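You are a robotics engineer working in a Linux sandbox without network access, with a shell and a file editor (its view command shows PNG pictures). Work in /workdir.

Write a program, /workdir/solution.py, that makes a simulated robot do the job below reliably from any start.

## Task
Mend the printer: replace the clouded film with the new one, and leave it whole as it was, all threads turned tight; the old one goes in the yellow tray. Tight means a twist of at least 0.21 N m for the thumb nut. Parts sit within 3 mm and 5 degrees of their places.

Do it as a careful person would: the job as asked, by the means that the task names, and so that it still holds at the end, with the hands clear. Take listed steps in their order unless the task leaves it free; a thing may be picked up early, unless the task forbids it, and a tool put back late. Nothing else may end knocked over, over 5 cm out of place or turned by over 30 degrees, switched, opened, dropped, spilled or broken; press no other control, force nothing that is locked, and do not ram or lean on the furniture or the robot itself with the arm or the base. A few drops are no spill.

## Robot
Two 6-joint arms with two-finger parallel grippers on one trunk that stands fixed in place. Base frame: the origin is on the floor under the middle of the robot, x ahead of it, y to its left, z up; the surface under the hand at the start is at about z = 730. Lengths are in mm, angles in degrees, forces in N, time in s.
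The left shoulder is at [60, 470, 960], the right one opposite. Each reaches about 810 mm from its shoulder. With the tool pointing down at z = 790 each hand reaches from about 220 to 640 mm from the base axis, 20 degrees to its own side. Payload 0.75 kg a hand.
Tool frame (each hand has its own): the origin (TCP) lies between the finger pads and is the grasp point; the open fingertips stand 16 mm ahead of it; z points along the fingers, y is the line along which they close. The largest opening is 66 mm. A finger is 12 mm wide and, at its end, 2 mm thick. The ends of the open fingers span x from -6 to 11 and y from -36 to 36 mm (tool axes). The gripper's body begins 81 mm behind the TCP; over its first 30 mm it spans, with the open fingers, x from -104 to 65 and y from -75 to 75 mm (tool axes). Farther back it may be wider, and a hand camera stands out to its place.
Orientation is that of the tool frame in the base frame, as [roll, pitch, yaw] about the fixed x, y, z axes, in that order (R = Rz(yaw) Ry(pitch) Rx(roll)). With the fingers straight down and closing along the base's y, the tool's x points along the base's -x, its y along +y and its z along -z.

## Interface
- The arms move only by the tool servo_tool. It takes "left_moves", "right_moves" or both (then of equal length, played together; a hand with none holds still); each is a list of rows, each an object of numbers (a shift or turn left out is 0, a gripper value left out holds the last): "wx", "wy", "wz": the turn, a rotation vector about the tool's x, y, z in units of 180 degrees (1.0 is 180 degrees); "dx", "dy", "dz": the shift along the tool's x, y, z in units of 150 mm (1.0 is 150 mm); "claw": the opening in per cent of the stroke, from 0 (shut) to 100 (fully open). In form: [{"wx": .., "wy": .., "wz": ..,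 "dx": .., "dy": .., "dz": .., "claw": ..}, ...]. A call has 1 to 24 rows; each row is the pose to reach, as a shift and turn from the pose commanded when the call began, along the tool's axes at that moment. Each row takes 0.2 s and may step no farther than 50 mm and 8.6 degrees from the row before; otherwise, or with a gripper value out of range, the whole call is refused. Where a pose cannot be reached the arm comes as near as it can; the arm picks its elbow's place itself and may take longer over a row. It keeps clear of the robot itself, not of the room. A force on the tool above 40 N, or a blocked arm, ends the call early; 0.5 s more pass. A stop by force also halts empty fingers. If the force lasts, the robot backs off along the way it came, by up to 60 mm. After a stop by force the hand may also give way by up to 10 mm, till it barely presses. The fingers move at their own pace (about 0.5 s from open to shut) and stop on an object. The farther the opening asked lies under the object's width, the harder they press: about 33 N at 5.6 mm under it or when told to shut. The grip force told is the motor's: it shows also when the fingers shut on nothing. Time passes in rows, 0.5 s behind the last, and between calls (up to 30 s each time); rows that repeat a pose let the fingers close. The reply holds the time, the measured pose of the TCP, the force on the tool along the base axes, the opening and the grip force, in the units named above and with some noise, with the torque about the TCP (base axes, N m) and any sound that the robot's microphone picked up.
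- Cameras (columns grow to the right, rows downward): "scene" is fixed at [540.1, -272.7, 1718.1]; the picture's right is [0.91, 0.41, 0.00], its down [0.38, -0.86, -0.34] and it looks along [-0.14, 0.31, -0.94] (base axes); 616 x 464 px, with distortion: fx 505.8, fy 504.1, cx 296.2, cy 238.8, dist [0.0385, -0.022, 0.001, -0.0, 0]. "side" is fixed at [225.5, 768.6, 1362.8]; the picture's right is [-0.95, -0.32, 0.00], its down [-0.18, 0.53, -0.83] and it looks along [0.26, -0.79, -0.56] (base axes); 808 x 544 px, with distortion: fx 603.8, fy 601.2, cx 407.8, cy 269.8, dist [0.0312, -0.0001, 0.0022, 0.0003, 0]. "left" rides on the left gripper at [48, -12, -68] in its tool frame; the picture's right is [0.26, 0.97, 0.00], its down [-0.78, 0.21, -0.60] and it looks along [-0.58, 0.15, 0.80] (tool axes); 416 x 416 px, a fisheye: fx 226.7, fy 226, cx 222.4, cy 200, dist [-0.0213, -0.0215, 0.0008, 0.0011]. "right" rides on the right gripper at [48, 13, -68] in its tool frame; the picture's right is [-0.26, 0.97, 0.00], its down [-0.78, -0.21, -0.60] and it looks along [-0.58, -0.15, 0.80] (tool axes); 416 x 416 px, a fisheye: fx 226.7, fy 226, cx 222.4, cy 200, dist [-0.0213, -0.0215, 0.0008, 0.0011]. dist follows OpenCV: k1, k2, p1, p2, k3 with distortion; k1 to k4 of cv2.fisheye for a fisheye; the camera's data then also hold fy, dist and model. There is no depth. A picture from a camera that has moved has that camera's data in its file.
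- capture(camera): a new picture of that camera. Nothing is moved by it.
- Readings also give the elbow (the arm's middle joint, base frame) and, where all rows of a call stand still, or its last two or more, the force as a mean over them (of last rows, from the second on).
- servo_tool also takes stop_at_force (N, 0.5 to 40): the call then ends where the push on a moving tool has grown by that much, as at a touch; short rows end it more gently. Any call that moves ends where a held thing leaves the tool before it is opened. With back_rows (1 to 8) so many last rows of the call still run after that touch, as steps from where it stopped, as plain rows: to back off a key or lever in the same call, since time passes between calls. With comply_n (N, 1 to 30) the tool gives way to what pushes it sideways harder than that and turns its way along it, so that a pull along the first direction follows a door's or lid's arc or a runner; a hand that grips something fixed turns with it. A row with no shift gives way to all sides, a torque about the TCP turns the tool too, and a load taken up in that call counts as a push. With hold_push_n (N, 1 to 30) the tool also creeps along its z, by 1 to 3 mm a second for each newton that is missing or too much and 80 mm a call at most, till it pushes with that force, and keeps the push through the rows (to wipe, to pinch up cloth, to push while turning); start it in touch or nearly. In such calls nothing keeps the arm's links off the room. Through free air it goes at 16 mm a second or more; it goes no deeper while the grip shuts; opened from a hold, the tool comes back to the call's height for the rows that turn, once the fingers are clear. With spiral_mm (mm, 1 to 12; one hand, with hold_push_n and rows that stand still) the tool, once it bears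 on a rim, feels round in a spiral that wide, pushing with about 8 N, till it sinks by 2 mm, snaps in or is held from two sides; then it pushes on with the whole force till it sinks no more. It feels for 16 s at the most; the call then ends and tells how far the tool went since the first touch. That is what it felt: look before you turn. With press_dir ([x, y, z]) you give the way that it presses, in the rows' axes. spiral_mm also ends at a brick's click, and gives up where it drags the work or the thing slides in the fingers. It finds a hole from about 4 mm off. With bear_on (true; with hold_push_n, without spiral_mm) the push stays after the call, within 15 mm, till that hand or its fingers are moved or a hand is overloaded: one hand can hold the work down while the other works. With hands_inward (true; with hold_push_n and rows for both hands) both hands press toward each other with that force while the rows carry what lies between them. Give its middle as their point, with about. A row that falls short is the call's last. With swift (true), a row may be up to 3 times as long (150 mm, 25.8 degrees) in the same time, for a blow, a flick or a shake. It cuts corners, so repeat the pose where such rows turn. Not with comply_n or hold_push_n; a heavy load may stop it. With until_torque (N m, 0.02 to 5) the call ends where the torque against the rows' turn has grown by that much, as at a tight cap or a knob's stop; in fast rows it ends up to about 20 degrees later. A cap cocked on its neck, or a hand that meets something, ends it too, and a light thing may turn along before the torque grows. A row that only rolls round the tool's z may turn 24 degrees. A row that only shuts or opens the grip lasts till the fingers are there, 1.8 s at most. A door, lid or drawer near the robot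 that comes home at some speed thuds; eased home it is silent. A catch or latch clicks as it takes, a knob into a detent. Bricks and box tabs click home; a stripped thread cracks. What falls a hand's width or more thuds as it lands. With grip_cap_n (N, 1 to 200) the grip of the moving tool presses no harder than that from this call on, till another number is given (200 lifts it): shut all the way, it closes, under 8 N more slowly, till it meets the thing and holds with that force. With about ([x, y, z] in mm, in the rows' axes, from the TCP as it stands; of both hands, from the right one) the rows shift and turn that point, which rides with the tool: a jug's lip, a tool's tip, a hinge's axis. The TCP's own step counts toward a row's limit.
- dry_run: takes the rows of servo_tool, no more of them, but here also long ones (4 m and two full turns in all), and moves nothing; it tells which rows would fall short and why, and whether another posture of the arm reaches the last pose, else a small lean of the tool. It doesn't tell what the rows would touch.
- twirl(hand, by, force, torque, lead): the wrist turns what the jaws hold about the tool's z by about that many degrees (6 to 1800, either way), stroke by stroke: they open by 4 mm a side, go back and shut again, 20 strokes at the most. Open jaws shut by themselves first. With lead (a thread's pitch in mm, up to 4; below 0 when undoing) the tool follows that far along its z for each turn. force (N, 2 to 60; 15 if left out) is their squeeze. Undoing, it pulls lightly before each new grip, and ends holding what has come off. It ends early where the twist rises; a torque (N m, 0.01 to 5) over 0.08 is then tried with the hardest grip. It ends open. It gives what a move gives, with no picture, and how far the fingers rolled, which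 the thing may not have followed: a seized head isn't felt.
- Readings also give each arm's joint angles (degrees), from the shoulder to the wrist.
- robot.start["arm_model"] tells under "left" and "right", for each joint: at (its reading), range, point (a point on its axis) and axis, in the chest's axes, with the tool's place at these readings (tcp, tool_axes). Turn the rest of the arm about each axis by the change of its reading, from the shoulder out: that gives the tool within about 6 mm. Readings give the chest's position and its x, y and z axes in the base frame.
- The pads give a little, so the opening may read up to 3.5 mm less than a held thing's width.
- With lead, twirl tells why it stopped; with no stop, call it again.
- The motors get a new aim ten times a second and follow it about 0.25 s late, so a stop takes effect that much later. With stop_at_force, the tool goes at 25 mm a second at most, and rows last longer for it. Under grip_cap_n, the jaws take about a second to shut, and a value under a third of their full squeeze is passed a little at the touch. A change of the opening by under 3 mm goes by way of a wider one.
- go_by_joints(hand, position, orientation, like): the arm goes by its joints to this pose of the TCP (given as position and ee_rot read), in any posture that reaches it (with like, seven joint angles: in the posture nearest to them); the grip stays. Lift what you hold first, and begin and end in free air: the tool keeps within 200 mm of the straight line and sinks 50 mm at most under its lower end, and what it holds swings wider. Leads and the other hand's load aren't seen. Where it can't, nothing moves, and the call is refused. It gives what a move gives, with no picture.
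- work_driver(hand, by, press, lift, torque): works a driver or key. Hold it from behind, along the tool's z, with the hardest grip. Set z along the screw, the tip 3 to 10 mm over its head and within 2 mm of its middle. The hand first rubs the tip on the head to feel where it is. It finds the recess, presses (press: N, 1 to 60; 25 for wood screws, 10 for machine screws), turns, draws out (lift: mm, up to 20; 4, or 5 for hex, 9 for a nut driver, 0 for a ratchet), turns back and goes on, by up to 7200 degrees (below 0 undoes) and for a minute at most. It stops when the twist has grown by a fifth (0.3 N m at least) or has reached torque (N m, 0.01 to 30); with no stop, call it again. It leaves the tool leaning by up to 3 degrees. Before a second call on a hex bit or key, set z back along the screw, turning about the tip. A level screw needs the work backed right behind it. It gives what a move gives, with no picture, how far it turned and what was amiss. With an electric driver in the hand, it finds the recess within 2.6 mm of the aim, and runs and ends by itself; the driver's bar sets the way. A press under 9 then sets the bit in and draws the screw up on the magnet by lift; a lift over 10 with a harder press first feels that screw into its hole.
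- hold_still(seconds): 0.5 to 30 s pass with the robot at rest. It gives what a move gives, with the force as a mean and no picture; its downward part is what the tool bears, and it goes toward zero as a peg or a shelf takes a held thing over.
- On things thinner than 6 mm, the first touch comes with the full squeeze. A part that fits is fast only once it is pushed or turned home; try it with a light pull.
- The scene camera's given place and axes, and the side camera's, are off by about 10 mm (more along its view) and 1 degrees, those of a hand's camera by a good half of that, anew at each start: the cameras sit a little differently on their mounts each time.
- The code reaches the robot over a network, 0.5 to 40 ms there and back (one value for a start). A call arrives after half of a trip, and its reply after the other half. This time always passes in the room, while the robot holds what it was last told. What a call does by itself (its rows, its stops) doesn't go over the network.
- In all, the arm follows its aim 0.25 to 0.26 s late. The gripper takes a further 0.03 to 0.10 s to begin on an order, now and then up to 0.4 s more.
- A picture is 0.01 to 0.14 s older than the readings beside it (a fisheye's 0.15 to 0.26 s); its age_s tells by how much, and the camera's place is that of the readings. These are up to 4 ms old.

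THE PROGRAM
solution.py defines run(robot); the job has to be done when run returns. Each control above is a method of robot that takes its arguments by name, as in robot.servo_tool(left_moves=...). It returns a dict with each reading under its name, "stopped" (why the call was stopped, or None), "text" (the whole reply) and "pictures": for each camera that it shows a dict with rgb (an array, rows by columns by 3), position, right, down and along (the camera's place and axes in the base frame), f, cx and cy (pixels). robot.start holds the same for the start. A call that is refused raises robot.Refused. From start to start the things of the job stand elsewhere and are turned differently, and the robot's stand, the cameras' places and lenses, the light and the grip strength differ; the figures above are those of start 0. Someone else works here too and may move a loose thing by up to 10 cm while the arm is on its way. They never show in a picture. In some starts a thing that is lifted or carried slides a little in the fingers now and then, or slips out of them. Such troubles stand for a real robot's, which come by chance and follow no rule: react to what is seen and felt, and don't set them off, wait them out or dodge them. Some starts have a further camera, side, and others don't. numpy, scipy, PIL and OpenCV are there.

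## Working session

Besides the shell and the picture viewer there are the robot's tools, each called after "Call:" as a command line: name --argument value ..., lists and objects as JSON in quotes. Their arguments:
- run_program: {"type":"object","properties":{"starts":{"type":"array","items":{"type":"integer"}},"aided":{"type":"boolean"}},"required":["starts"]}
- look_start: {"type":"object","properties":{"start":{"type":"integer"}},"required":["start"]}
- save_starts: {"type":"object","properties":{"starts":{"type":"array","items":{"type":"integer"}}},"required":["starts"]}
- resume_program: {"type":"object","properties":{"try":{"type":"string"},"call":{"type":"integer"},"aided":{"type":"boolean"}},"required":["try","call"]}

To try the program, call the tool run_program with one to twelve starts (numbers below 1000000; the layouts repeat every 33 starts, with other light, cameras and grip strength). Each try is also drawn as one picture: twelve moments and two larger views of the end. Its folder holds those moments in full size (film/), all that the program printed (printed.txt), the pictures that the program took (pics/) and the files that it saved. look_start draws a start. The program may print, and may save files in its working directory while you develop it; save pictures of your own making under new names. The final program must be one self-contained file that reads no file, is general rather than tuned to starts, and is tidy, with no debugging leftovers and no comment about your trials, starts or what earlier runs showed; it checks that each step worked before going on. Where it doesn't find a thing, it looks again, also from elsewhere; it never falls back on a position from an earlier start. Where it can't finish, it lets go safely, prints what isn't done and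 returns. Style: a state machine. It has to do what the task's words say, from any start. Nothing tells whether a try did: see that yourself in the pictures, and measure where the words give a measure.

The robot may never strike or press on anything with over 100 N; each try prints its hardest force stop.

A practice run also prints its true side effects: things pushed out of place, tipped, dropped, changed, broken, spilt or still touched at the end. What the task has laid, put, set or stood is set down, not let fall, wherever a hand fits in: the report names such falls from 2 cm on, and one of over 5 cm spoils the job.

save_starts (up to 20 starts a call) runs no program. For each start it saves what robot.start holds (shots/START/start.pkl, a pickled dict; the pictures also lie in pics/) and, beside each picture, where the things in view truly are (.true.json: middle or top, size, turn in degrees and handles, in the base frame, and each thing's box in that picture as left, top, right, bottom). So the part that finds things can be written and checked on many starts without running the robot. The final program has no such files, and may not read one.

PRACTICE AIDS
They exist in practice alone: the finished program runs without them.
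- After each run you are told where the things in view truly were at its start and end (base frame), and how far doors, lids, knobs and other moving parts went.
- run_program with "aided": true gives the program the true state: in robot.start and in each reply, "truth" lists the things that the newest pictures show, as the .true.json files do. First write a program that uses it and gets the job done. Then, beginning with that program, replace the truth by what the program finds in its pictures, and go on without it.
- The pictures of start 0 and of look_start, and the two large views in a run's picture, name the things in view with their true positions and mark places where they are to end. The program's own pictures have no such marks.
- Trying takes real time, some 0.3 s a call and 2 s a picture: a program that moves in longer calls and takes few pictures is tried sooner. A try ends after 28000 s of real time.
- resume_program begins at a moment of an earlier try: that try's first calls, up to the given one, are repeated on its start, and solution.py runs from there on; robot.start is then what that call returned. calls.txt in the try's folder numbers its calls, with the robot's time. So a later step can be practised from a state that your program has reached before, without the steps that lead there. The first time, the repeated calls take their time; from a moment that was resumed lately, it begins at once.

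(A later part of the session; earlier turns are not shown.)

```bash
cd /workdir; mkdir -p tmp; cat > tmp/ov.py <<'E'
import pickle,json,numpy as np,cv2,glob
ims=[]
for s in range(33):
    d=pickle.load(open(f'shots/{s}/start.pkl','rb'))
    T={}
    for f in glob.glob(f'shots/{s}/pics/*.true.json'):
        for t in json.load(open(f))['things']:
            if 'centre' in t: T[(t['name'],tuple(t['centre']))]=t
    print(s,list(d['pictures']),d['left_position'],d['right_position'],d['chest position'],d['pictures']['scene']['position'],d['pictures']['scene']['rgb'].shape, d['pictures']['left']['rgb'].shape,d['pictures']['left']['f'])
    for k,t in sorted(T.items()): print('    ',t['name'],t['centre'],t['size'],t['yaw'],t['foot_top_z'])
    ims.append(cv2.resize(d['pictures']['scene']['rgb'],(616,464)))
for k in range(3):
    L=ims[k*12:k*12+12]
    while len(L)<12: L.append(L[0]*0)
    cv2.imwrite(f'tmp/ov{k}.png',np.vstack([np.hstack(L[i*3:i*3+3]) for i in range(4)])[...,::-1])
E
python3 tmp/ov.py
```

```text
0 ['scene', 'right', 'left', 'side'] [332.8, 121.9, 991.4] [263.8, -119.9, 1077.2] [-0.0, -0.1, 959.9] [ 540.1 -272.7 1718.1] (464, 616, 3) (416, 416, 3) 226.7
     clouded film [423.0, -25.0, 800.0] [196.0, 116.0, 20.0] -90.0 [790.0, 810.0]
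     new film [458.0, -214.0, 740.0] [196.0, 116.0, 20.0] 2.0 [730.0, 750.0]
     small printer [455.0, -25.0, 837.0] [214.0, 190.0, 215.0] -90.0 [730.0, 945.0]
     thumb nut [433.0, -111.0, 832.0] [28.0, 28.0, 20.0] -90.0 [822.0, 842.0]
     thumb nut [433.0, 61.0, 832.0] [28.0, 28.0, 20.0] -90.0 [822.0, 842.0]
     vat frame [433.0, -25.0, 809.0] [196.0, 94.0, 26.0] -90.0 [796.0, 822.0]
     yellow tray [405.0, 225.0, 742.0] [160.0, 240.0, 25.0] -90.0 [730.0, 755.0]
1 ['scene', 'right', 'left', 'side'] [346.6, 72.3, 1032.5] [302.2, -289.3, 1114.0] [-0.0, -0.1, 960.1] [2.1800e+01 4.0000e-01 1.7686e+03] (464, 616, 3) (416, 416, 3) 226.7
     clouded film [423.0, -125.0, 800.0] [196.0, 116.0, 20.0] -90.0 [790.0, 810.0]
     new film [459.0, -332.0, 740.0] [196.0, 116.0, 20.0] -133.0 [730.0, 750.0]
     small printer [455.0, -125.0, 837.0] [214.0, 190.0, 215.0] -90.0 [730.0, 945.0]
     thumb nut [433.0, -211.0, 832.0] [28.0, 28.0, 20.0] -90.0 [822.0, 842.0]
     thumb nut [433.0, -39.0, 832.0] [28.0, 28.0, 20.0] -90.0 [822.0, 842.0]
     vat film leaflet [696.0, 167.0, 863.0] [420.0, 193.0, 265.0] -96.0 [730.0, 995.0]
     vat frame [433.0, -125.0, 809.0] [196.0, 94.0, 26.0] -90.0 [796.0, 822.0]
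     yellow tray [405.0, 125.0, 742.0] [160.0, 240.0, 25.0] -90.0 [730.0, 755.0]
2 ['scene', 'right', 'left', 'side'] [284.0, 58.0, 1054.2] [346.0, -292.4, 1121.5] [-0.0, 0.1, 960.0] [ 352.8   16.4 1804.5] (464, 616, 3) (416, 416, 3) 226.7
     clouded film [373.0, -75.0, 800.0] [196.0, 116.0, 20.0] -90.0 [790.0, 810.0]
     new film [402.0, -365.0, 740.0] [196.0, 116.0, 20.0] 69.0 [730.0, 750.0]
     small printer [405.0, -75.0, 837.0] [214.0, 190.0, 215.0] -90.0 [730.0, 945.0]
     thumb nut [383.0, -161.0, 832.0] [28.0, 28.0, 20.0] -90.0 [822.0, 842.0]
     thumb nut [383.0, 11.0, 832.0] [28.0, 28.0, 20.0] -90.0 [822.0, 842.0]
     vat film leaflet [636.0, 84.0, 863.0] [420.0, 193.0, 265.0] -93.0 [730.0, 995.0]
     vat frame [383.0, -75.0, 809.0] [196.0, 94.0, 26.0] -90.0 [796.0, 822.0]
     yellow tray [355.0, 175.0, 742.0] [160.0, 240.0, 25.0] -90.0 [730.0, 755.0]
3 ['scene', 'right', 'left', 'side'] [327.9, 132.9, 992.0] [357.6, -217.1, 1048.5] [0.0, -0.0, 959.9] [ -79.8 -149.3 2085.6] (464, 616, 3) (416, 416, 3) 226.7
     clouded film [373.0, -25.0, 800.0] [196.0, 116.0, 20.0] -90.0 [790.0, 810.0]
     new film [427.0, -237.0, 740.0] [196.0, 116.0, 20.0] -16.0 [730.0, 750.0]
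     small printer [405.0, -25.0, 837.0] [214.0, 190.0, 215.0] -90.0 [730.0, 945.0]
     thumb nut [383.0, -111.0, 832.0] [28.0, 28.0, 20.0] -90.0 [822.0, 842.0]
     thumb nut [383.0, 61.0, 832.0] [28.0, 28.0, 20.0] -90.0 [822.0, 842.0]
     vat film leaflet [632.0, 216.0, 863.0] [420.0, 193.0, 265.0] -93.0 [730.0, 995.0]
     vat frame [383.0, -25.0, 809.0] [196.0, 94.0, 26.0] -90.0 [796.0, 822.0]
     yellow tray [355.0, 225.0, 742.0] [160.0, 240.0, 25.0] -90.0 [730.0, 755.0]
4 ['scene', 'right', 'left', 'side'] [315.5, 162.7, 1054.1] [324.5, -140.9, 1033.9] [-0.1, 0.0, 959.9] [ 623.2   74.7 1800.4] (464, 616, 3) (416, 416, 3) 226.7
     clouded film [423.0, 25.0, 800.0] [196.0, 116.0, 20.0] -90.0 [790.0, 810.0]
     new film [510.0, -192.0, 740.0] [196.0, 116.0, 20.0] 161.0 [730.0, 750.0]
     small printer [455.0, 25.0, 837.0] [214.0, 190.0, 215.0] -90.0 [730.0, 945.0]
     thumb nut [433.0, -61.0, 832.0] [28.0, 28.0, 20.0] -90.0 [822.0, 842.0]
     thumb nut [433.0, 111.0, 832.0] [28.0, 28.0, 20.0] -90.0 [822.0, 842.0]
     vat frame [433.0, 25.0, 809.0] [196.0, 94.0, 26.0] -90.0 [796.0, 822.0]
     yellow tray [405.0, 275.0, 742.0] [160.0, 240.0, 25.0] -90.0 [730.0, 755.0]
5 ['scene', 'right', 'left', 'side'] [375.7, 183.3, 1016.5] [333.0, -120.5, 992.2] [-0.0, 0.1, 960.0] [ 173.    61.1 1826.7] (464, 616, 3) (416, 416, 3) 226.7
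     clouded film [373.0, 25.0, 800.0] [196.0, 116.0, 20.0] -90.0 [790.0, 810.0]
     new film [277.0, -194.0, 740.0] [196.0, 116.0, 20.0] -110.0 [730.0, 750.0]
     small printer [405.0, 25.0, 837.0] [214.0, 190.0, 215.0] -90.0 [730.0, 945.0]
     thumb nut [383.0, -61.0, 832.0] [28.0, 28.0, 20.0] -90.0 [822.0, 842.0]
     thumb nut [383.0, 111.0, 832.0] [28.0, 28.0, 20.0] -90.0 [822.0, 842.0]
     vat film leaflet [660.0, 206.0, 863.0] [420.0, 193.0, 265.0] -101.0 [730.0, 995.0]
     vat frame [383.0, 25.0, 809.0] [196.0, 94.0, 26.0] -90.0 [796.0, 822.0]
     yellow tray [355.0, 275.0, 742.0] [160.0, 240.0, 25.0] -90.0 [730.0, 755.0]
6 ['scene', 'right', 'left', 'side'] [289.4, 12.9, 1036.0] [347.1, -345.1, 1068.1] [-0.1, -0.0, 960.3] [ 372.9  -83.1 1834.6] (464, 616, 3) (416, 416, 3) 226.7
     clouded film [373.0, -125.0, 800.0] [196.0, 116.0, 20.0] -90.0 [790.0, 810.0]
     new film [306.0, -325.0, 740.0] [196.0, 116.0, 20.0] -51.0 [730.0, 750.0]
     small printer [405.0, -125.0, 837.0] [214.0, 190.0, 215.0] -90.0 [730.0, 945.0]
     thumb nut [383.0, -211.0, 832.0] [28.0, 28.0, 20.0] -90.0 [822.0, 842.0]
     thumb nut [383.0, -39.0, 832.0] [28.0, 28.0, 20.0] -90.0 [822.0, 842.0]
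     vat film leaflet [631.0, 163.0, 863.0] [420.0, 193.0, 265.0] -88.0 [730.0, 995.0]
     vat frame [383.0, -125.0, 809.0] [196.0, 94.0, 26.0] -90.0 [796.0, 822.0]
     yellow tray [355.0, 125.0, 742.0] [160.0, 240.0, 25.0] -90.0 [730.0, 755.0]
7 ['scene', 'right', 'left', 'side'] [350.8, 228.3, 1017.9] [350.4, -49.2, 990.1] [-0.0, -0.2, 960.0] [ 680.4  188.5 1752.4] (464, 616, 3) (416, 416, 3) 226.7
     clouded film [423.0, 75.0, 800.0] [196.0, 116.0, 20.0] -90.0 [790.0, 810.0]
     new film [383.0, -190.0, 740.0] [196.0, 116.0, 20.0] -9.0 [730.0, 750.0]
     small printer [455.0, 75.0, 837.0] [214.0, 190.0, 215.0] -90.0 [730.0, 945.0]
     thumb nut [433.0, -11.0, 832.0] [28.0, 28.0, 20.0] -90.0 [822.0, 842.0]
     thumb nut [433.0, 161.0, 832.0] [28.0, 28.0, 20.0] -90.0 [822.0, 842.0]
     vat film leaflet [735.0, 232.0, 863.0] [420.0, 193.0, 265.0] -94.0 [730.0, 995.0]
     vat frame [433.0, 75.0, 809.0] [196.0, 94.0, 26.0] -90.0 [796.0, 822.0]
     yellow tray [405.0, 325.0, 742.0] [160.0, 240.0, 25.0] -90.0 [730.0, 755.0]
8 ['scene', 'right', 'left', 'side'] [302.8, 184.6, 1098.5] [330.4, -127.4, 991.8] [0.0, -0.1, 960.0] [ 288.5   30.3 2200.6] (464, 616, 3) (416, 416, 3) 226.7
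     clouded film [423.0, 25.0, 800.0] [196.0, 116.0, 20.0] -90.0 [790.0, 810.0]
     new film [387.0, -224.0, 740.0] [196.0, 116.0, 20.0] 73.0 [730.0, 750.0]
     small printer [455.0, 25.0, 837.0] [214.0, 190.0, 215.0] -90.0 [730.0, 945.0]
     thumb nut [433.0, -61.0, 832.0] [28.0, 28.0, 20.0] -90.0 [822.0, 842.0]
     thumb nut [433.0, 111.0, 832.0] [28.0, 28.0, 20.0] -90.0 [822.0, 842.0]
     vat frame [433.0, 25.0, 809.0] [196.0, 94.0, 26.0] -90.0 [796.0, 822.0]
     yellow tray [405.0, 275.0, 742.0] [160.0, 240.0, 25.0] -90.0 [730.0, 755.0]
9 ['scene', 'right', 'left', 'side'] [347.2, 68.9, 990.0] [337.6, -247.3, 1091.2] [-0.0, 0.2, 960.2] [ 548.4  -37.5 1806.3] (464, 616, 3) (416, 416, 3) 226.7
     clouded film [373.0, -75.0, 800.0] [196.0, 116.0, 20.0] -90.0 [790.0, 810.0]
     new film [473.0, -336.0, 740.0] [196.0, 116.0, 20.0] -20.0 [730.0, 750.0]
     small printer [405.0, -75.0, 837.0] [214.0, 190.0, 215.0] -90.0 [730.0, 945.0]
     thumb nut [383.0, -161.0, 832.0] [28.0, 28.0, 20.0] -90.0 [822.0, 842.0]
     thumb nut [383.0, 11.0, 832.0] [28.0, 28.0, 20.0] -90.0 [822.0, 842.0]
     vat film leaflet [666.0, 99.0, 863.0] [420.0, 193.0, 265.0] -106.0 [730.0, 995.0]
     vat frame [383.0, -75.0, 809.0] [196.0, 94.0, 26.0] -90.0 [796.0, 822.0]
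     yellow tray [355.0, 175.0, 742.0] [160.0, 240.0, 25.0] -90.0 [730.0, 755.0]
10 ['scene', 'right', 'left', 'side'] [348.3, 64.2, 990.1] [392.4, -294.6, 1088.9] [-0.0, 0.2, 960.0] [ -11.2   94.7 2107. ] (464, 616, 3) (416, 416, 3) 226.7
     clouded film [473.0, -75.0, 800.0] [196.0, 116.0, 20.0] -90.0 [790.0, 810.0]
     new film [412.0, -337.0, 740.0] [196.0, 116.0, 20.0] 29.0 [730.0, 750.0]
     small printer [505.0, -75.0, 837.0] [214.0, 190.0, 215.0] -90.0 [730.0, 945.0]
     thumb nut [483.0, -161.0, 832.0] [28.0, 28.0, 20.0] -90.0 [822.0, 842.0]
     thumb nut [483.0, 11.0, 832.0] [28.0, 28.0, 20.0] -90.0 [822.0, 842.0]
     vat frame [483.0, -75.0, 809.0] [196.0, 94.0, 26.0] -90.0 [796.0, 822.0]
     yellow tray [455.0, 175.0, 742.0] [160.0, 240.0, 25.0] -90.0 [730.0, 755.0]
11 ['scene', 'right', 'left', 'side'] [362.1, 209.6, 1018.4] [268.4, -109.8, 1077.5] [0.1, 0.1, 960.0] [ 469.4  164.2 1826.8] (464, 616, 3) (416, 416, 3) 226.7
     clouded film [423.0, 25.0, 800.0] [196.0, 116.0, 20.0] -90.0 [790.0, 810.0]
     new film [373.0, -285.0, 740.0] [196.0, 116.0, 20.0] 30.0 [730.0, 750.0]
     printed van [335.0, 565.0, 739.0] [48.0, 24.0, 19.0] 10.0 [730.0, 749.0]
     small printer [455.0, 25.0, 837.0] [214.0, 190.0, 215.0] -90.0 [730.0, 945.0]
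     thumb nut [433.0, -61.0, 832.0] [28.0, 28.0, 20.0] -90.0 [822.0, 842.0]
     thumb nut [433.0, 111.0, 832.0] [28.0, 28.0, 20.0] -90.0 [822.0, 842.0]
     vat film leaflet [731.0, 187.0, 863.0] [420.0, 193.0, 265.0] -98.0 [730.0, 995.0]
     vat frame [433.0, 25.0, 809.0] [196.0, 94.0, 26.0] -90.0 [796.0, 822.0]
     yellow tray [405.0, 275.0, 742.0] [160.0, 240.0, 25.0] -90.0 [730.0, 755.0]
12 ['scene', 'right', 'left', 'side'] [270.1, 105.4, 1075.1] [270.0, -105.7, 1062.2] [0.2, -0.1, 959.9] [  -3.9   27.2 2098.6] (464, 616, 3) (416, 416, 3) 226.7
     clouded film [423.0, -25.0, 800.0] [196.0, 116.0, 20.0] -90.0 [790.0, 810.0]
     new film [515.0, -232.0, 740.0] [196.0, 116.0, 20.0] -87.0 [730.0, 750.0]
     small printer [455.0, -25.0, 837.0] [214.0, 190.0, 215.0] -90.0 [730.0, 945.0]
     thumb nut [433.0, -111.0, 832.0] [28.0, 28.0, 20.0] -90.0 [822.0, 842.0]
     thumb nut [433.0, 61.0, 832.0] [28.0, 28.0, 20.0] -90.0 [822.0, 842.0]
     vat frame [433.0, -25.0, 809.0] [196.0, 94.0, 26.0] -90.0 [796.0, 822.0]
     yellow tray [405.0, 225.0, 742.0] [160.0, 240.0, 25.0] -90.0 [730.0, 755.0]
13 ['scene', 'right', 'left', 'side'] [284.5, 58.0, 1053.0] [447.1, -397.0, 1040.4] [0.1, -0.1, 959.9] [ 197.9  165.  1785.6] (464, 616, 3) (416, 416, 3) 226.7
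     clouded film [423.0, -125.0, 800.0] [196.0, 116.0, 20.0] -90.0 [790.0, 810.0]
     deckhouse [460.0, -698.0, 747.0] [110.0, 52.0, 34.0] -95.0 [730.0, 764.0]
     new film [533.0, -339.0, 740.0] [196.0, 116.0, 20.0] 79.0 [730.0, 750.0]
     sealed resin bottle [790.0, -350.0, 822.0] [72.0, 72.0, 185.0] -98.0 [730.0, 915.0]
     small printer [455.0, -125.0, 837.0] [214.0, 190.0, 215.0] -90.0 [730.0, 945.0]
     thumb nut [433.0, -211.0, 832.0] [28.0, 28.0, 20.0] -90.0 [822.0, 842.0]
     thumb nut [433.0, -39.0, 832.0] [28.0, 28.0, 20.0] -90.0 [822.0, 842.0]
     towing bollard [545.0, -655.0, 743.0] [14.0, 34.0, 26.0] -98.0 [730.0, 755.0]
     vat frame [433.0, -125.0, 809.0] [196.0, 94.0, 26.0] -90.0 [796.0, 822.0]
     yellow tray [405.0, 125.0, 742.0] [160.0, 240.0, 25.0] -90.0 [730.0, 755.0]
14 ['scene', 'right', 'left', 'side'] [329.0, 131.1, 1040.1] [313.6, -164.0, 1045.8] [0.0, 0.1, 959.9] [ 172.8  -92.6 1800.8] (464, 616, 3) (416, 416, 3) 226.7
     clouded film [423.0, -25.0, 800.0] [196.0, 116.0, 20.0] -90.0 [790.0, 810.0]
     new film [426.0, -343.0, 740.0] [196.0, 116.0, 20.0] -93.0 [730.0, 750.0]
     small printer [455.0, -25.0, 837.0] [214.0, 190.0, 215.0] -90.0 [730.0, 945.0]
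     thumb nut [433.0, -111.0, 832.0] [28.0, 28.0, 20.0] -90.0 [822.0, 842.0]
     thumb nut [433.0, 61.0, 832.0] [28.0, 28.0, 20.0] -90.0 [822.0, 842.0]
     vat film leaflet [712.0, 203.0, 863.0] [420.0, 193.0, 265.0] -79.0 [730.0, 995.0]
     vat frame [433.0, -25.0, 809.0] [196.0, 94.0, 26.0] -90.0 [796.0, 822.0]
     yellow tray [405.0, 225.0, 742.0] [160.0, 240.0, 25.0] -90.0 [730.0, 755.0]
15 ['scene', 'right', 'left', 'side'] [325.1, 140.9, 992.0] [395.1, -228.6, 1022.8] [0.0, 0.0, 960.0] [ 420.  -234.3 2206.5] (464, 616, 3) (416, 416, 3) 226.7
     clouded film [373.0, -25.0, 800.0] [196.0, 116.0, 20.0] -90.0 [790.0, 810.0]
     new film [309.0, -314.0, 740.0] [196.0, 116.0, 20.0] 130.0 [730.0, 750.0]
     sealed resin bottle [740.0, -250.0, 822.0] [72.0, 72.0, 185.0] -98.0 [730.0, 915.0]
     small printer [405.0, -25.0, 837.0] [214.0, 190.0, 215.0] -90.0 [730.0, 945.0]
     thumb nut [383.0, -111.0, 832.0] [28.0, 28.0, 20.0] -90.0 [822.0, 842.0]
     thumb nut [383.0, 61.0, 832.0] [28.0, 28.0, 20.0] -90.0 [822.0, 842.0]
     towing bollard [495.0, -555.0, 743.0] [14.0, 34.0, 26.0] -98.0 [730.0, 755.0]
     vat film leaflet [658.0, 213.0, 863.0] [420.0, 193.0, 265.0] -100.0 [730.0, 995.0]
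     vat frame [383.0, -25.0, 809.0] [196.0, 94.0, 26.0] -90.0 [796.0, 822.0]
     yellow tray [355.0, 225.0, 742.0] [160.0, 240.0, 25.0] -90.0 [730.0, 755.0]
16 ['scene', 'right', 'left', 'side'] [287.3, 43.5, 1070.3] [369.2, -250.4, 1041.0] [0.0, 0.1, 959.9] [ 450.4 -190.5 1889. ] (464, 616, 3) (416, 416, 3) 226.7
     clouded film [423.0, -75.0, 800.0] [196.0, 116.0, 20.0] -90.0 [790.0, 810.0]
     new film [388.0, -398.0, 740.0] [196.0, 116.0, 20.0] 74.0 [730.0, 750.0]
     small printer [455.0, -75.0, 837.0] [214.0, 190.0, 215.0] -90.0 [730.0, 945.0]
     thumb nut [433.0, -161.0, 832.0] [28.0, 28.0, 20.0] -90.0 [822.0, 842.0]
     thumb nut [433.0, 11.0, 832.0] [28.0, 28.0, 20.0] -90.0 [822.0, 842.0]
     vat frame [433.0, -75.0, 809.0] [196.0, 94.0, 26.0] -90.0 [796.0, 822.0]
     yellow tray [405.0, 175.0, 742.0] [160.0, 240.0, 25.0] -90.0 [730.0, 755.0]
17 ['scene', 'right', 'left', 'side'] [263.3, 122.0, 1071.1] [328.3, -131.9, 1056.1] [-0.1, -0.0, 960.0] [ 435.4  198.5 1767.6] (464, 616, 3) (416, 416, 3) 226.7
     clouded film [373.0, 25.0, 800.0] [196.0, 116.0, 20.0] -90.0 [790.0, 810.0]
     new film [357.0, -146.0, 740.0] [196.0, 116.0, 20.0] -4.0 [730.0, 750.0]
     small printer [405.0, 25.0, 837.0] [214.0, 190.0, 215.0] -90.0 [730.0, 945.0]
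     thumb nut [383.0, -61.0, 832.0] [28.0, 28.0, 20.0] -90.0 [822.0, 842.0]
     thumb nut [383.0, 111.0, 832.0] [28.0, 28.0, 20.0] -90.0 [822.0, 842.0]
     vat frame [383.0, 25.0, 809.0] [196.0, 94.0, 26.0] -90.0 [796.0, 822.0]
     yellow tray [355.0, 275.0, 742.0] [160.0, 240.0, 25.0] -90.0 [730.0, 755.0]
18 ['scene', 'right', 'left', 'side'] [327.3, 260.5, 1080.5] [351.8, -43.0, 1011.3] [-0.1, 0.1, 960.1] [-1.0000e-01  2.6070e+02  2.1096e+03] (464, 616, 3) (416, 416, 3) 226.7
     clouded film [373.0, 75.0, 800.0] [196.0, 116.0, 20.0] -90.0 [790.0, 810.0]
     new film [406.0, -123.0, 740.0] [196.0, 116.0, 20.0] 142.0 [730.0, 750.0]
     sealed resin bottle [740.0, -150.0, 822.0] [72.0, 72.0, 185.0] -98.0 [730.0, 915.0]
     small printer [405.0, 75.0, 837.0] [214.0, 190.0, 215.0] -90.0 [730.0, 945.0]
     thumb nut [383.0, -11.0, 832.0] [28.0, 28.0, 20.0] -90.0 [822.0, 842.0]
     thumb nut [383.0, 161.0, 832.0] [28.0, 28.0, 20.0] -90.0 [822.0, 842.0]
     vat frame [383.0, 75.0, 809.0] [196.0, 94.0, 26.0] -90.0 [796.0, 822.0]
     yellow tray [355.0, 325.0, 742.0] [160.0, 240.0, 25.0] -90.0 [730.0, 755.0]
19 ['scene', 'right', 'left', 'side'] [319.8, 152.5, 1021.9] [359.1, -214.3, 1067.1] [-0.1, -0.1, 960.0] [  62.2  -23.2 1788.7] (464, 616, 3) (416, 416, 3) 226.7
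     clouded film [373.0, -25.0, 800.0] [196.0, 116.0, 20.0] -90.0 [790.0, 810.0]
     new film [332.0, -214.0, 740.0] [196.0, 116.0, 20.0] 11.0 [730.0, 750.0]
     small printer [405.0, -25.0, 837.0] [214.0, 190.0, 215.0] -90.0 [730.0, 945.0]
     thumb nut [383.0, -111.0, 832.0] [28.0, 28.0, 20.0] -90.0 [822.0, 842.0]
     thumb nut [383.0, 61.0, 832.0] [28.0, 28.0, 20.0] -90.0 [822.0, 842.0]
     vat film leaflet [680.0, 272.0, 863.0] [420.0, 193.0, 265.0] -91.0 [730.0, 995.0]
     vat frame [383.0, -25.0, 809.0] [196.0, 94.0, 26.0] -90.0 [796.0, 822.0]
     yellow tray [355.0, 225.0, 742.0] [160.0, 240.0, 25.0] -90.0 [730.0, 755.0]
20 ['scene', 'right', 'left', 'side'] [278.6, 79.1, 1053.7] [313.7, -163.9, 1081.1] [-0.1, 0.2, 959.9] [ 178.7   56.4 1732.8] (464, 616, 3) (416, 416, 3) 226.7
     clouded film [423.0, -25.0, 800.0] [196.0, 116.0, 20.0] -90.0 [790.0, 810.0]
     new film [474.0, -210.0, 740.0] [196.0, 116.0, 20.0] -9.0 [730.0, 750.0]
     small printer [455.0, -25.0, 837.0] [214.0, 190.0, 215.0] -90.0 [730.0, 945.0]
     thumb nut [433.0, -111.0, 832.0] [28.0, 28.0, 20.0] -90.0 [822.0, 842.0]
     thumb nut [433.0, 61.0, 832.0] [28.0, 28.0, 20.0] -90.0 [822.0, 842.0]
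     vat frame [433.0, -25.0, 809.0] [196.0, 94.0, 26.0] -90.0 [796.0, 822.0]
     yellow tray [405.0, 225.0, 742.0] [160.0, 240.0, 25.0] -90.0 [730.0, 755.0]
21 ['scene', 'right', 'left', 'side'] [263.3, 122.2, 1081.3] [332.6, -118.9, 1022.1] [-0.1, 0.1, 959.9] [ 390.3  153.4 1797.7] (464, 616, 3) (416, 416, 3) 226.7
     clouded film [423.0, 25.0, 800.0] [196.0, 116.0, 20.0] -90.0 [790.0, 810.0]
     new film [513.0, -183.0, 740.0] [196.0, 116.0, 20.0] -31.0 [730.0, 750.0]
     small printer [455.0, 25.0, 837.0] [214.0, 190.0, 215.0] -90.0 [730.0, 945.0]
     thumb nut [433.0, -61.0, 832.0] [28.0, 28.0, 20.0] -90.0 [822.0, 842.0]
     thumb nut [433.0, 111.0, 832.0] [28.0, 28.0, 20.0] -90.0 [822.0, 842.0]
     vat frame [433.0, 25.0, 809.0] [196.0, 94.0, 26.0] -90.0 [796.0, 822.0]
     yellow tray [405.0, 275.0, 742.0] [160.0, 240.0, 25.0] -90.0 [730.0, 755.0]
22 ['scene', 'right', 'left', 'side'] [352.8, 34.1, 989.3] [404.0, -274.0, 1025.1] [-0.0, -0.1, 960.1] [  52.4   -7.1 1785.5] (464, 616, 3) (416, 416, 3) 226.7
     clouded film [373.0, -75.0, 800.0] [196.0, 116.0, 20.0] -90.0 [790.0, 810.0]
     new film [434.0, -384.0, 740.0] [196.0, 116.0, 20.0] 104.0 [730.0, 750.0]
     sealed resin bottle [740.0, -300.0, 822.0] [72.0, 72.0, 185.0] -98.0 [730.0, 915.0]
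     small printer [405.0, -75.0, 837.0] [214.0, 190.0, 215.0] -90.0 [730.0, 945.0]
     thumb nut [383.0, -161.0, 832.0] [28.0, 28.0, 20.0] -90.0 [822.0, 842.0]
     thumb nut [383.0, 11.0, 832.0] [28.0, 28.0, 20.0] -90.0 [822.0, 842.0]
     towing bollard [495.0, -605.0, 743.0] [14.0, 34.0, 26.0] -98.0 [730.0, 755.0]
     vat film leaflet [694.0, 91.0, 863.0] [420.0, 193.0, 265.0] -95.0 [730.0, 995.0]
     vat frame [383.0, -75.0, 809.0] [196.0, 94.0, 26.0] -90.0 [796.0, 822.0]
     yellow tray [355.0, 175.0, 742.0] [160.0, 240.0, 25.0] -90.0 [730.0, 755.0]
23 ['scene', 'right', 'left', 'side'] [324.3, 141.7, 992.1] [312.9, -165.8, 1064.1] [0.1, -0.1, 960.1] [-8.0000e-01  8.5200e+01  1.7793e+03] (464, 616, 3) (416, 416, 3) 226.7
     clouded film [373.0, -25.0, 800.0] [196.0, 116.0, 20.0] -90.0 [790.0, 810.0]
     new film [472.0, -256.0, 740.0] [196.0, 116.0, 20.0] -130.0 [730.0, 750.0]
     small printer [405.0, -25.0, 837.0] [214.0, 190.0, 215.0] -90.0 [730.0, 945.0]
     thumb nut [383.0, -111.0, 832.0] [28.0, 28.0, 20.0] -90.0 [822.0, 842.0]
     thumb nut [383.0, 61.0, 832.0] [28.0, 28.0, 20.0] -90.0 [822.0, 842.0]
     vat film leaflet [648.0, 248.0, 863.0] [420.0, 193.0, 265.0] -83.0 [730.0, 995.0]
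     vat frame [383.0, -25.0, 809.0] [196.0, 94.0, 26.0] -90.0 [796.0, 822.0]
     yellow tray [355.0, 225.0, 742.0] [160.0, 240.0, 25.0] -90.0 [730.0, 755.0]
24 ['scene', 'right', 'left', 'side'] [360.6, 212.6, 1065.3] [340.3, -96.9, 1029.5] [-0.0, 0.2, 960.0] [  11.7  -67.7 2093.9] (464, 616, 3) (416, 416, 3) 226.7
     clouded film [473.0, 75.0, 800.0] [196.0, 116.0, 20.0] -90.0 [790.0, 810.0]
     new film [555.0, -188.0, 740.0] [196.0, 116.0, 20.0] -65.0 [730.0, 750.0]
     small printer [505.0, 75.0, 837.0] [214.0, 190.0, 215.0] -90.0 [730.0, 945.0]
     thumb nut [483.0, -11.0, 832.0] [28.0, 28.0, 20.0] -90.0 [822.0, 842.0]
     thumb nut [483.0, 161.0, 832.0] [28.0, 28.0, 20.0] -90.0 [822.0, 842.0]
     vat frame [483.0, 75.0, 809.0] [196.0, 94.0, 26.0] -90.0 [796.0, 822.0]
     yellow tray [455.0, 325.0, 742.0] [160.0, 240.0, 25.0] -90.0 [730.0, 755.0]
25 ['scene', 'right', 'left', 'side'] [363.3, 207.8, 1050.2] [271.9, -100.3, 1062.7] [0.1, -0.1, 960.0] [ -23.   245.8 2087.2] (464, 616, 3) (416, 416, 3) 226.7
     clouded film [373.0, 25.0, 800.0] [196.0, 116.0, 20.0] -90.0 [790.0, 810.0]
     new film [375.0, -249.0, 740.0] [196.0, 116.0, 20.0] -165.0 [730.0, 750.0]
     small printer [405.0, 25.0, 837.0] [214.0, 190.0, 215.0] -90.0 [730.0, 945.0]
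     thumb nut [383.0, -61.0, 832.0] [28.0, 28.0, 20.0] -90.0 [822.0, 842.0]
     thumb nut [383.0, 111.0, 832.0] [28.0, 28.0, 20.0] -90.0 [822.0, 842.0]
     vat film leaflet [640.0, 211.0, 863.0] [420.0, 193.0, 265.0] -90.0 [730.0, 995.0]
     vat frame [383.0, 25.0, 809.0] [196.0, 94.0, 26.0] -90.0 [796.0, 822.0]
     yellow tray [355.0, 275.0, 742.0] [160.0, 240.0, 25.0] -90.0 [730.0, 755.0]
26 ['scene', 'right', 'left', 'side'] [346.5, 72.6, 1042.0] [295.2, -194.7, 1106.6] [-0.0, 0.2, 960.2] [ 203.3 -143.  1782.9] (464, 616, 3) (416, 416, 3) 226.7
     clouded film [423.0, -75.0, 800.0] [196.0, 116.0, 20.0] -90.0 [790.0, 810.0]
     new film [509.0, -315.0, 740.0] [196.0, 116.0, 20.0] 146.0 [730.0, 750.0]
     small printer [455.0, -75.0, 837.0] [214.0, 190.0, 215.0] -90.0 [730.0, 945.0]
     thumb nut [433.0, -161.0, 832.0] [28.0, 28.0, 20.0] -90.0 [822.0, 842.0]
     thumb nut [433.0, 11.0, 832.0] [28.0, 28.0, 20.0] -90.0 [822.0, 842.0]
     vat film leaflet [722.0, 105.0, 863.0] [420.0, 193.0, 265.0] -79.0 [730.0, 995.0]
     vat frame [433.0, -75.0, 809.0] [196.0, 94.0, 26.0] -90.0 [796.0, 822.0]
     yellow tray [405.0, 175.0, 742.0] [160.0, 240.0, 25.0] -90.0 [730.0, 755.0]
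27 ['scene', 'right', 'left', 'side'] [271.5, 102.4, 1067.7] [301.0, -187.5, 1083.3] [0.1, -0.1, 959.9] [ 620.3  -72.5 1791.2] (464, 616, 3) (416, 416, 3) 226.7
     clouded film [473.0, -75.0, 800.0] [196.0, 116.0, 20.0] -90.0 [790.0, 810.0]
     new film [505.0, -257.0, 740.0] [196.0, 116.0, 20.0] -176.0 [730.0, 750.0]
     small printer [505.0, -75.0, 837.0] [214.0, 190.0, 215.0] -90.0 [730.0, 945.0]
     thumb nut [483.0, -161.0, 832.0] [28.0, 28.0, 20.0] -90.0 [822.0, 842.0]
     thumb nut [483.0, 11.0, 832.0] [28.0, 28.0, 20.0] -90.0 [822.0, 842.0]
     vat frame [483.0, -75.0, 809.0] [196.0, 94.0, 26.0] -90.0 [796.0, 822.0]
     yellow tray [455.0, 175.0, 742.0] [160.0, 240.0, 25.0] -90.0 [730.0, 755.0]
28 ['scene', 'right', 'left', 'side'] [279.9, 77.4, 1053.7] [331.1, -255.5, 1100.6] [0.0, 0.1, 960.0] [ 154.6 -147.1 1811.7] (464, 616, 3) (416, 416, 3) 226.7
     clouded film [373.0, -75.0, 800.0] [196.0, 116.0, 20.0] -90.0 [790.0, 810.0]
     new film [450.0, -334.0, 740.0] [196.0, 116.0, 20.0] 170.0 [730.0, 750.0]
     small printer [405.0, -75.0, 837.0] [214.0, 190.0, 215.0] -90.0 [730.0, 945.0]
     thumb nut [383.0, -161.0, 832.0] [28.0, 28.0, 20.0] -90.0 [822.0, 842.0]
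     thumb nut [383.0, 11.0, 832.0] [28.0, 28.0, 20.0] -90.0 [822.0, 842.0]
     vat frame [383.0, -75.0, 809.0] [196.0, 94.0, 26.0] -90.0 [796.0, 822.0]
     yellow tray [355.0, 175.0, 742.0] [160.0, 240.0, 25.0] -90.0 [730.0, 755.0]
29 ['scene', 'right', 'left', 'side'] [365.3, 290.5, 1036.7] [287.3, -36.2, 1043.1] [-0.1, -0.1, 959.9] [ 454.2   54.2 1778.4] (464, 616, 3) (416, 416, 3) 226.7
     clouded film [423.0, 75.0, 800.0] [196.0, 116.0, 20.0] -90.0 [790.0, 810.0]
     magnet tin [455.0, 610.0, 738.0] [54.0, 40.0, 17.0] -98.0 [730.0, 747.0]
     new film [371.0, -154.0, 740.0] [196.0, 116.0, 20.0] -82.0 [730.0, 750.0]
     printed van [335.0, 615.0, 739.0] [48.0, 24.0, 19.0] 10.0 [730.0, 749.0]
     small printer [455.0, 75.0, 837.0] [214.0, 190.0, 215.0] -90.0 [730.0, 945.0]
     thumb nut [433.0, -11.0, 832.0] [28.0, 28.0, 20.0] -90.0 [822.0, 842.0]
     thumb nut [433.0, 161.0, 832.0] [28.0, 28.0, 20.0] -90.0 [822.0, 842.0]
     vat film leaflet [679.0, 220.0, 863.0] [420.0, 193.0, 265.0] -92.0 [730.0, 995.0]
     vat frame [433.0, 75.0, 809.0] [196.0, 94.0, 26.0] -90.0 [796.0, 822.0]
     yellow tray [405.0, 325.0, 742.0] [160.0, 240.0, 25.0] -90.0 [730.0, 755.0]
30 ['scene', 'right', 'left', 'side'] [340.9, 243.6, 1106.1] [351.7, -40.4, 990.0] [-0.0, 0.0, 960.1] [ 472.7   58.3 1813.2] (464, 616, 3) (416, 416, 3) 226.7
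     clouded film [373.0, 75.0, 800.0] [196.0, 116.0, 20.0] -90.0 [790.0, 810.0]
     new film [388.0, -182.0, 740.0] [196.0, 116.0, 20.0] 156.0 [730.0, 750.0]
     sealed resin bottle [740.0, -150.0, 822.0] [72.0, 72.0, 185.0] -98.0 [730.0, 915.0]
     small printer [405.0, 75.0, 837.0] [214.0, 190.0, 215.0] -90.0 [730.0, 945.0]
     thumb nut [383.0, -11.0, 832.0] [28.0, 28.0, 20.0] -90.0 [822.0, 842.0]
     thumb nut [383.0, 161.0, 832.0] [28.0, 28.0, 20.0] -90.0 [822.0, 842.0]
     vat frame [383.0, 75.0, 809.0] [196.0, 94.0, 26.0] -90.0 [796.0, 822.0]
     yellow tray [355.0, 325.0, 742.0] [160.0, 240.0, 25.0] -90.0 [730.0, 755.0]
31 ['scene', 'right', 'left', 'side'] [359.3, 214.7, 1027.7] [336.1, -111.6, 991.6] [-0.1, -0.1, 960.0] [ 152.6  171.6 1728. ] (464, 616, 3) (416, 416, 3) 226.7
     clouded film [373.0, 25.0, 800.0] [196.0, 116.0, 20.0] -90.0 [790.0, 810.0]
     new film [400.0, -179.0, 740.0] [196.0, 116.0, 20.0] 10.0 [730.0, 750.0]
     small printer [405.0, 25.0, 837.0] [214.0, 190.0, 215.0] -90.0 [730.0, 945.0]
     thumb nut [383.0, -61.0, 832.0] [28.0, 28.0, 20.0] -90.0 [822.0, 842.0]
     thumb nut [383.0, 111.0, 832.0] [28.0, 28.0, 20.0] -90.0 [822.0, 842.0]
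     vat film leaflet [672.0, 218.0, 863.0] [420.0, 193.0, 265.0] -80.0 [730.0, 995.0]
     vat frame [383.0, 25.0, 809.0] [196.0, 94.0, 26.0] -90.0 [796.0, 822.0]
     yellow tray [355.0, 275.0, 742.0] [160.0, 240.0, 25.0] -90.0 [730.0, 755.0]
32 ['scene', 'right', 'left', 'side'] [340.2, 97.5, 990.7] [306.3, -177.9, 1121.2] [-0.1, -0.2, 960.1] [ 501.3 -230.7 1809.1] (464, 616, 3) (416, 416, 3) 226.7
     clouded film [423.0, -75.0, 800.0] [196.0, 116.0, 20.0] -90.0 [790.0, 810.0]
     new film [382.0, -390.0, 740.0] [196.0, 116.0, 20.0] -163.0 [730.0, 750.0]
     printed van [335.0, 465.0, 739.0] [48.0, 24.0, 19.0] 10.0 [730.0, 749.0]
     small printer [455.0, -75.0, 837.0] [214.0, 190.0, 215.0] -90.0 [730.0, 945.0]
     thumb nut [433.0, -161.0, 832.0] [28.0, 28.0, 20.0] -90.0 [822.0, 842.0]
     thumb nut [433.0, 11.0, 832.0] [28.0, 28.0, 20.0] -90.0 [822.0, 842.0]
     vat film leaflet [696.0, 90.0, 863.0] [420.0, 193.0, 265.0] -93.0 [730.0, 995.0]
     vat frame [433.0, -75.0, 809.0] [196.0, 94.0, 26.0] -90.0 [796.0, 822.0]
     yellow tray [405.0, 175.0, 742.0] [160.0, 240.0, 25.0] -90.0 [730.0, 755.0]
```

View /workdir/tmp/ov0.png

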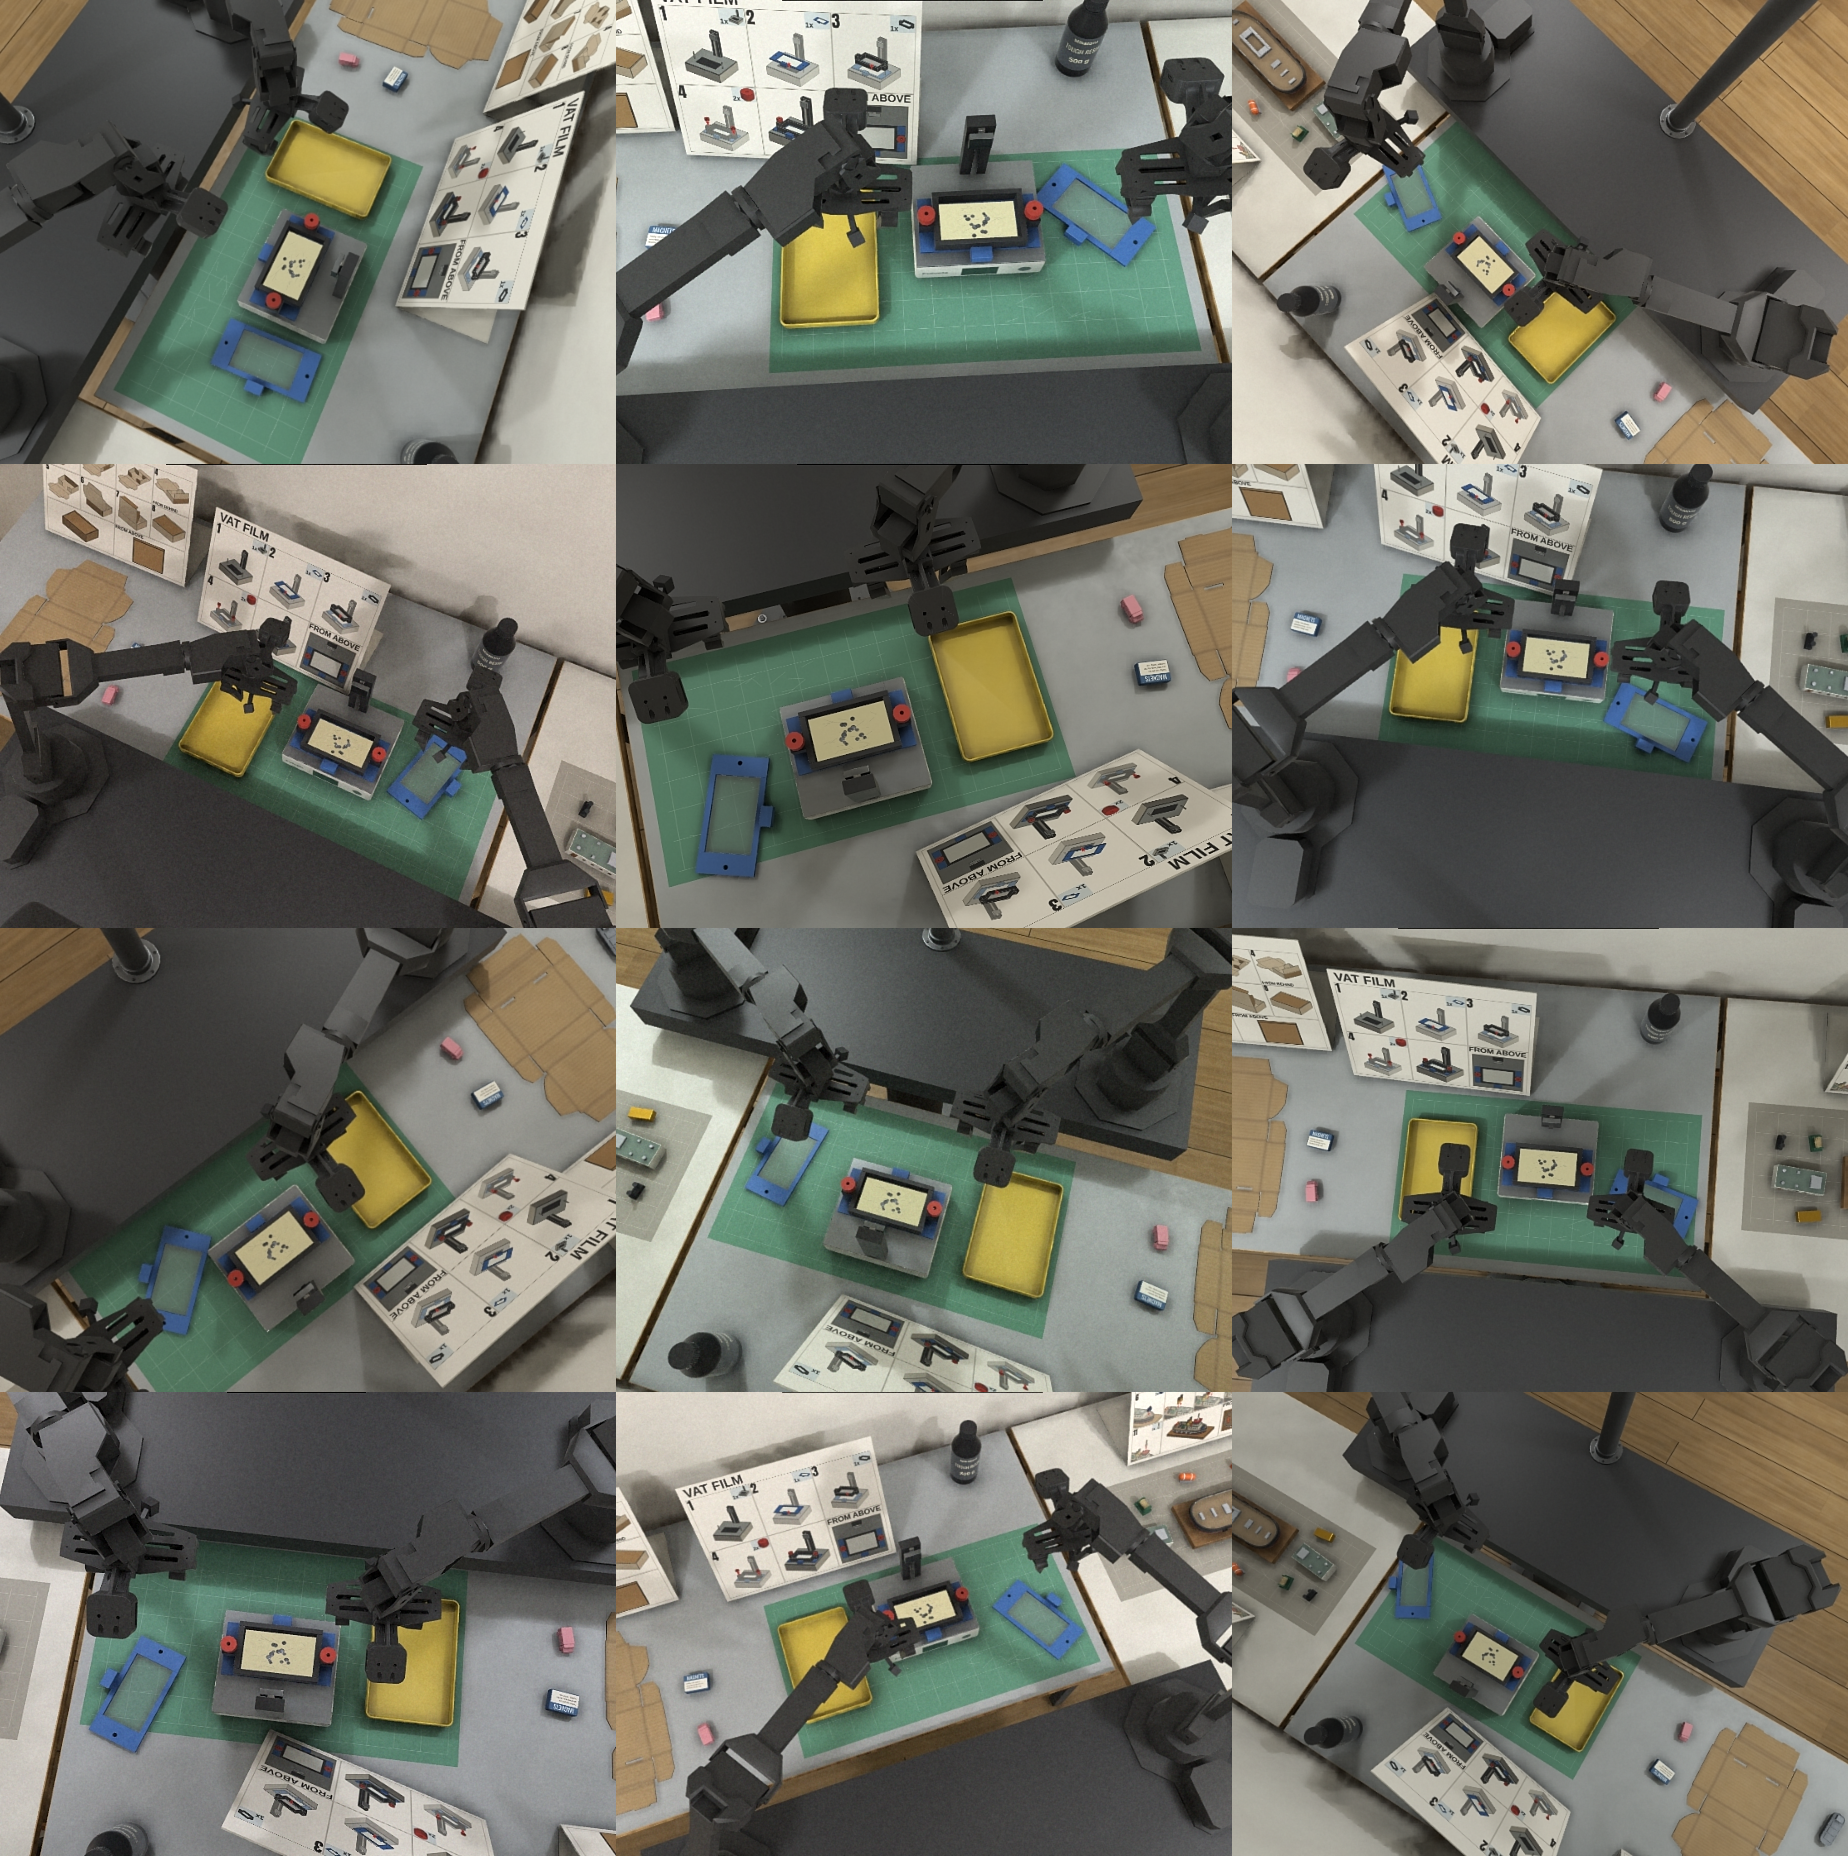

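```bash
cd /workdir; cat > tmp/ov2.py <<'E'
import pickle,json,numpy as np,cv2,glob
ims=[]
for s in range(1,7):
    d=pickle.load(open(f'shots/{s}/start.pkl','rb'))
    ims.append(d['pictures']['side']['rgb'])
cv2.imwrite(f'tmp/ov.png',np.vstack([np.hstack(ims[i*2:i*2+2]) for i in range(3)])[...,::-1])
for s in range(33):
    d=pickle.load(open(f'shots/{s}/start.pkl','rb'))
    p=d['pictures']['side'];print(s,p['position'],p['f'],p['cx'],end=' | ')
E
python3 tmp/ov2.py
```

```text
0 [ 225.5  768.6 1362.8] 603.8 407.8 | 1 [ 646.2  565.3 1542.5] 477.2 407.8 | 2 [ 207.1  716.3 1200.1] 578.0 407.8 | 3 [ 721.9 -465.5 1549.4] 532.7 407.8 | 4 [ 168.4  661.6 1572.4] 615.9 407.8 | 5 [ 268.2  879.7 1241.4] 704.2 407.8 | 6 [ -124.9 -1199.   1263. ] 728.3 407.8 | 7 [  75.6   69.  1752.4] 678.8 407.8 | 8 [ 107.9  757.4 1459.8] 670.2 407.8 | 9 [-275.3 -485.4 1406.7] 728.3 407.8 | 10 [ 762.4 -679.4 1519.5] 610.6 407.8 | 11 [ 233.   826.4 1248.6] 645.6 407.8 | 12 [ 154.4  859.7 1786.1] 728.3 407.8 | 13 [-188.7 -640.8 1891.8] 728.3 407.8 | 14 [ 228.4 -789.5 1422.3] 608.5 407.8 | 15 [-202.7 -553.8 1510.2] 728.3 407.8 | 16 [ 256.   747.3 1447.4] 625.6 407.8 | 17 [ 128.2  689.1 1481.1] 578.5 407.8 | 18 [ 678.3 -408.2 1568.4] 558.8 407.8 | 19 [-181.  -490.9 1421.5] 728.3 407.8 | 20 [ 252.1 1037.8 1488.7] 728.3 407.8 | 21 [ -29.4  759.  1821.6] 728.3 407.8 | 22 [ 484.9  642.5 1412.7] 554.0 407.8 | 23 [  -35.9 -1338.3  1841.1] 728.3 407.8 | 24 [ 372.8  768.2 1465. ] 574.3 407.8 | 25 [ 645.3 -495.2 1569.1] 535.3 407.8 | 26 [ 337.5 -720.2 1530. ] 655.5 407.8 | 27 [ 249.6  632.3 1550. ] 628.5 407.8 | 28 [ 136.5  720.8 1368. ] 682.5 407.8 | 29 [  83.4  831.4 1196.8] 590.6 407.8 | 30 [-154.5 1006.4 1562.6] 728.3 407.8 | 31 [ 624.7 -593.  1382. ] 589.3 407.8 | 32 [ 126.8 1070.4 1225.9] 728.3 407.8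 | 
```

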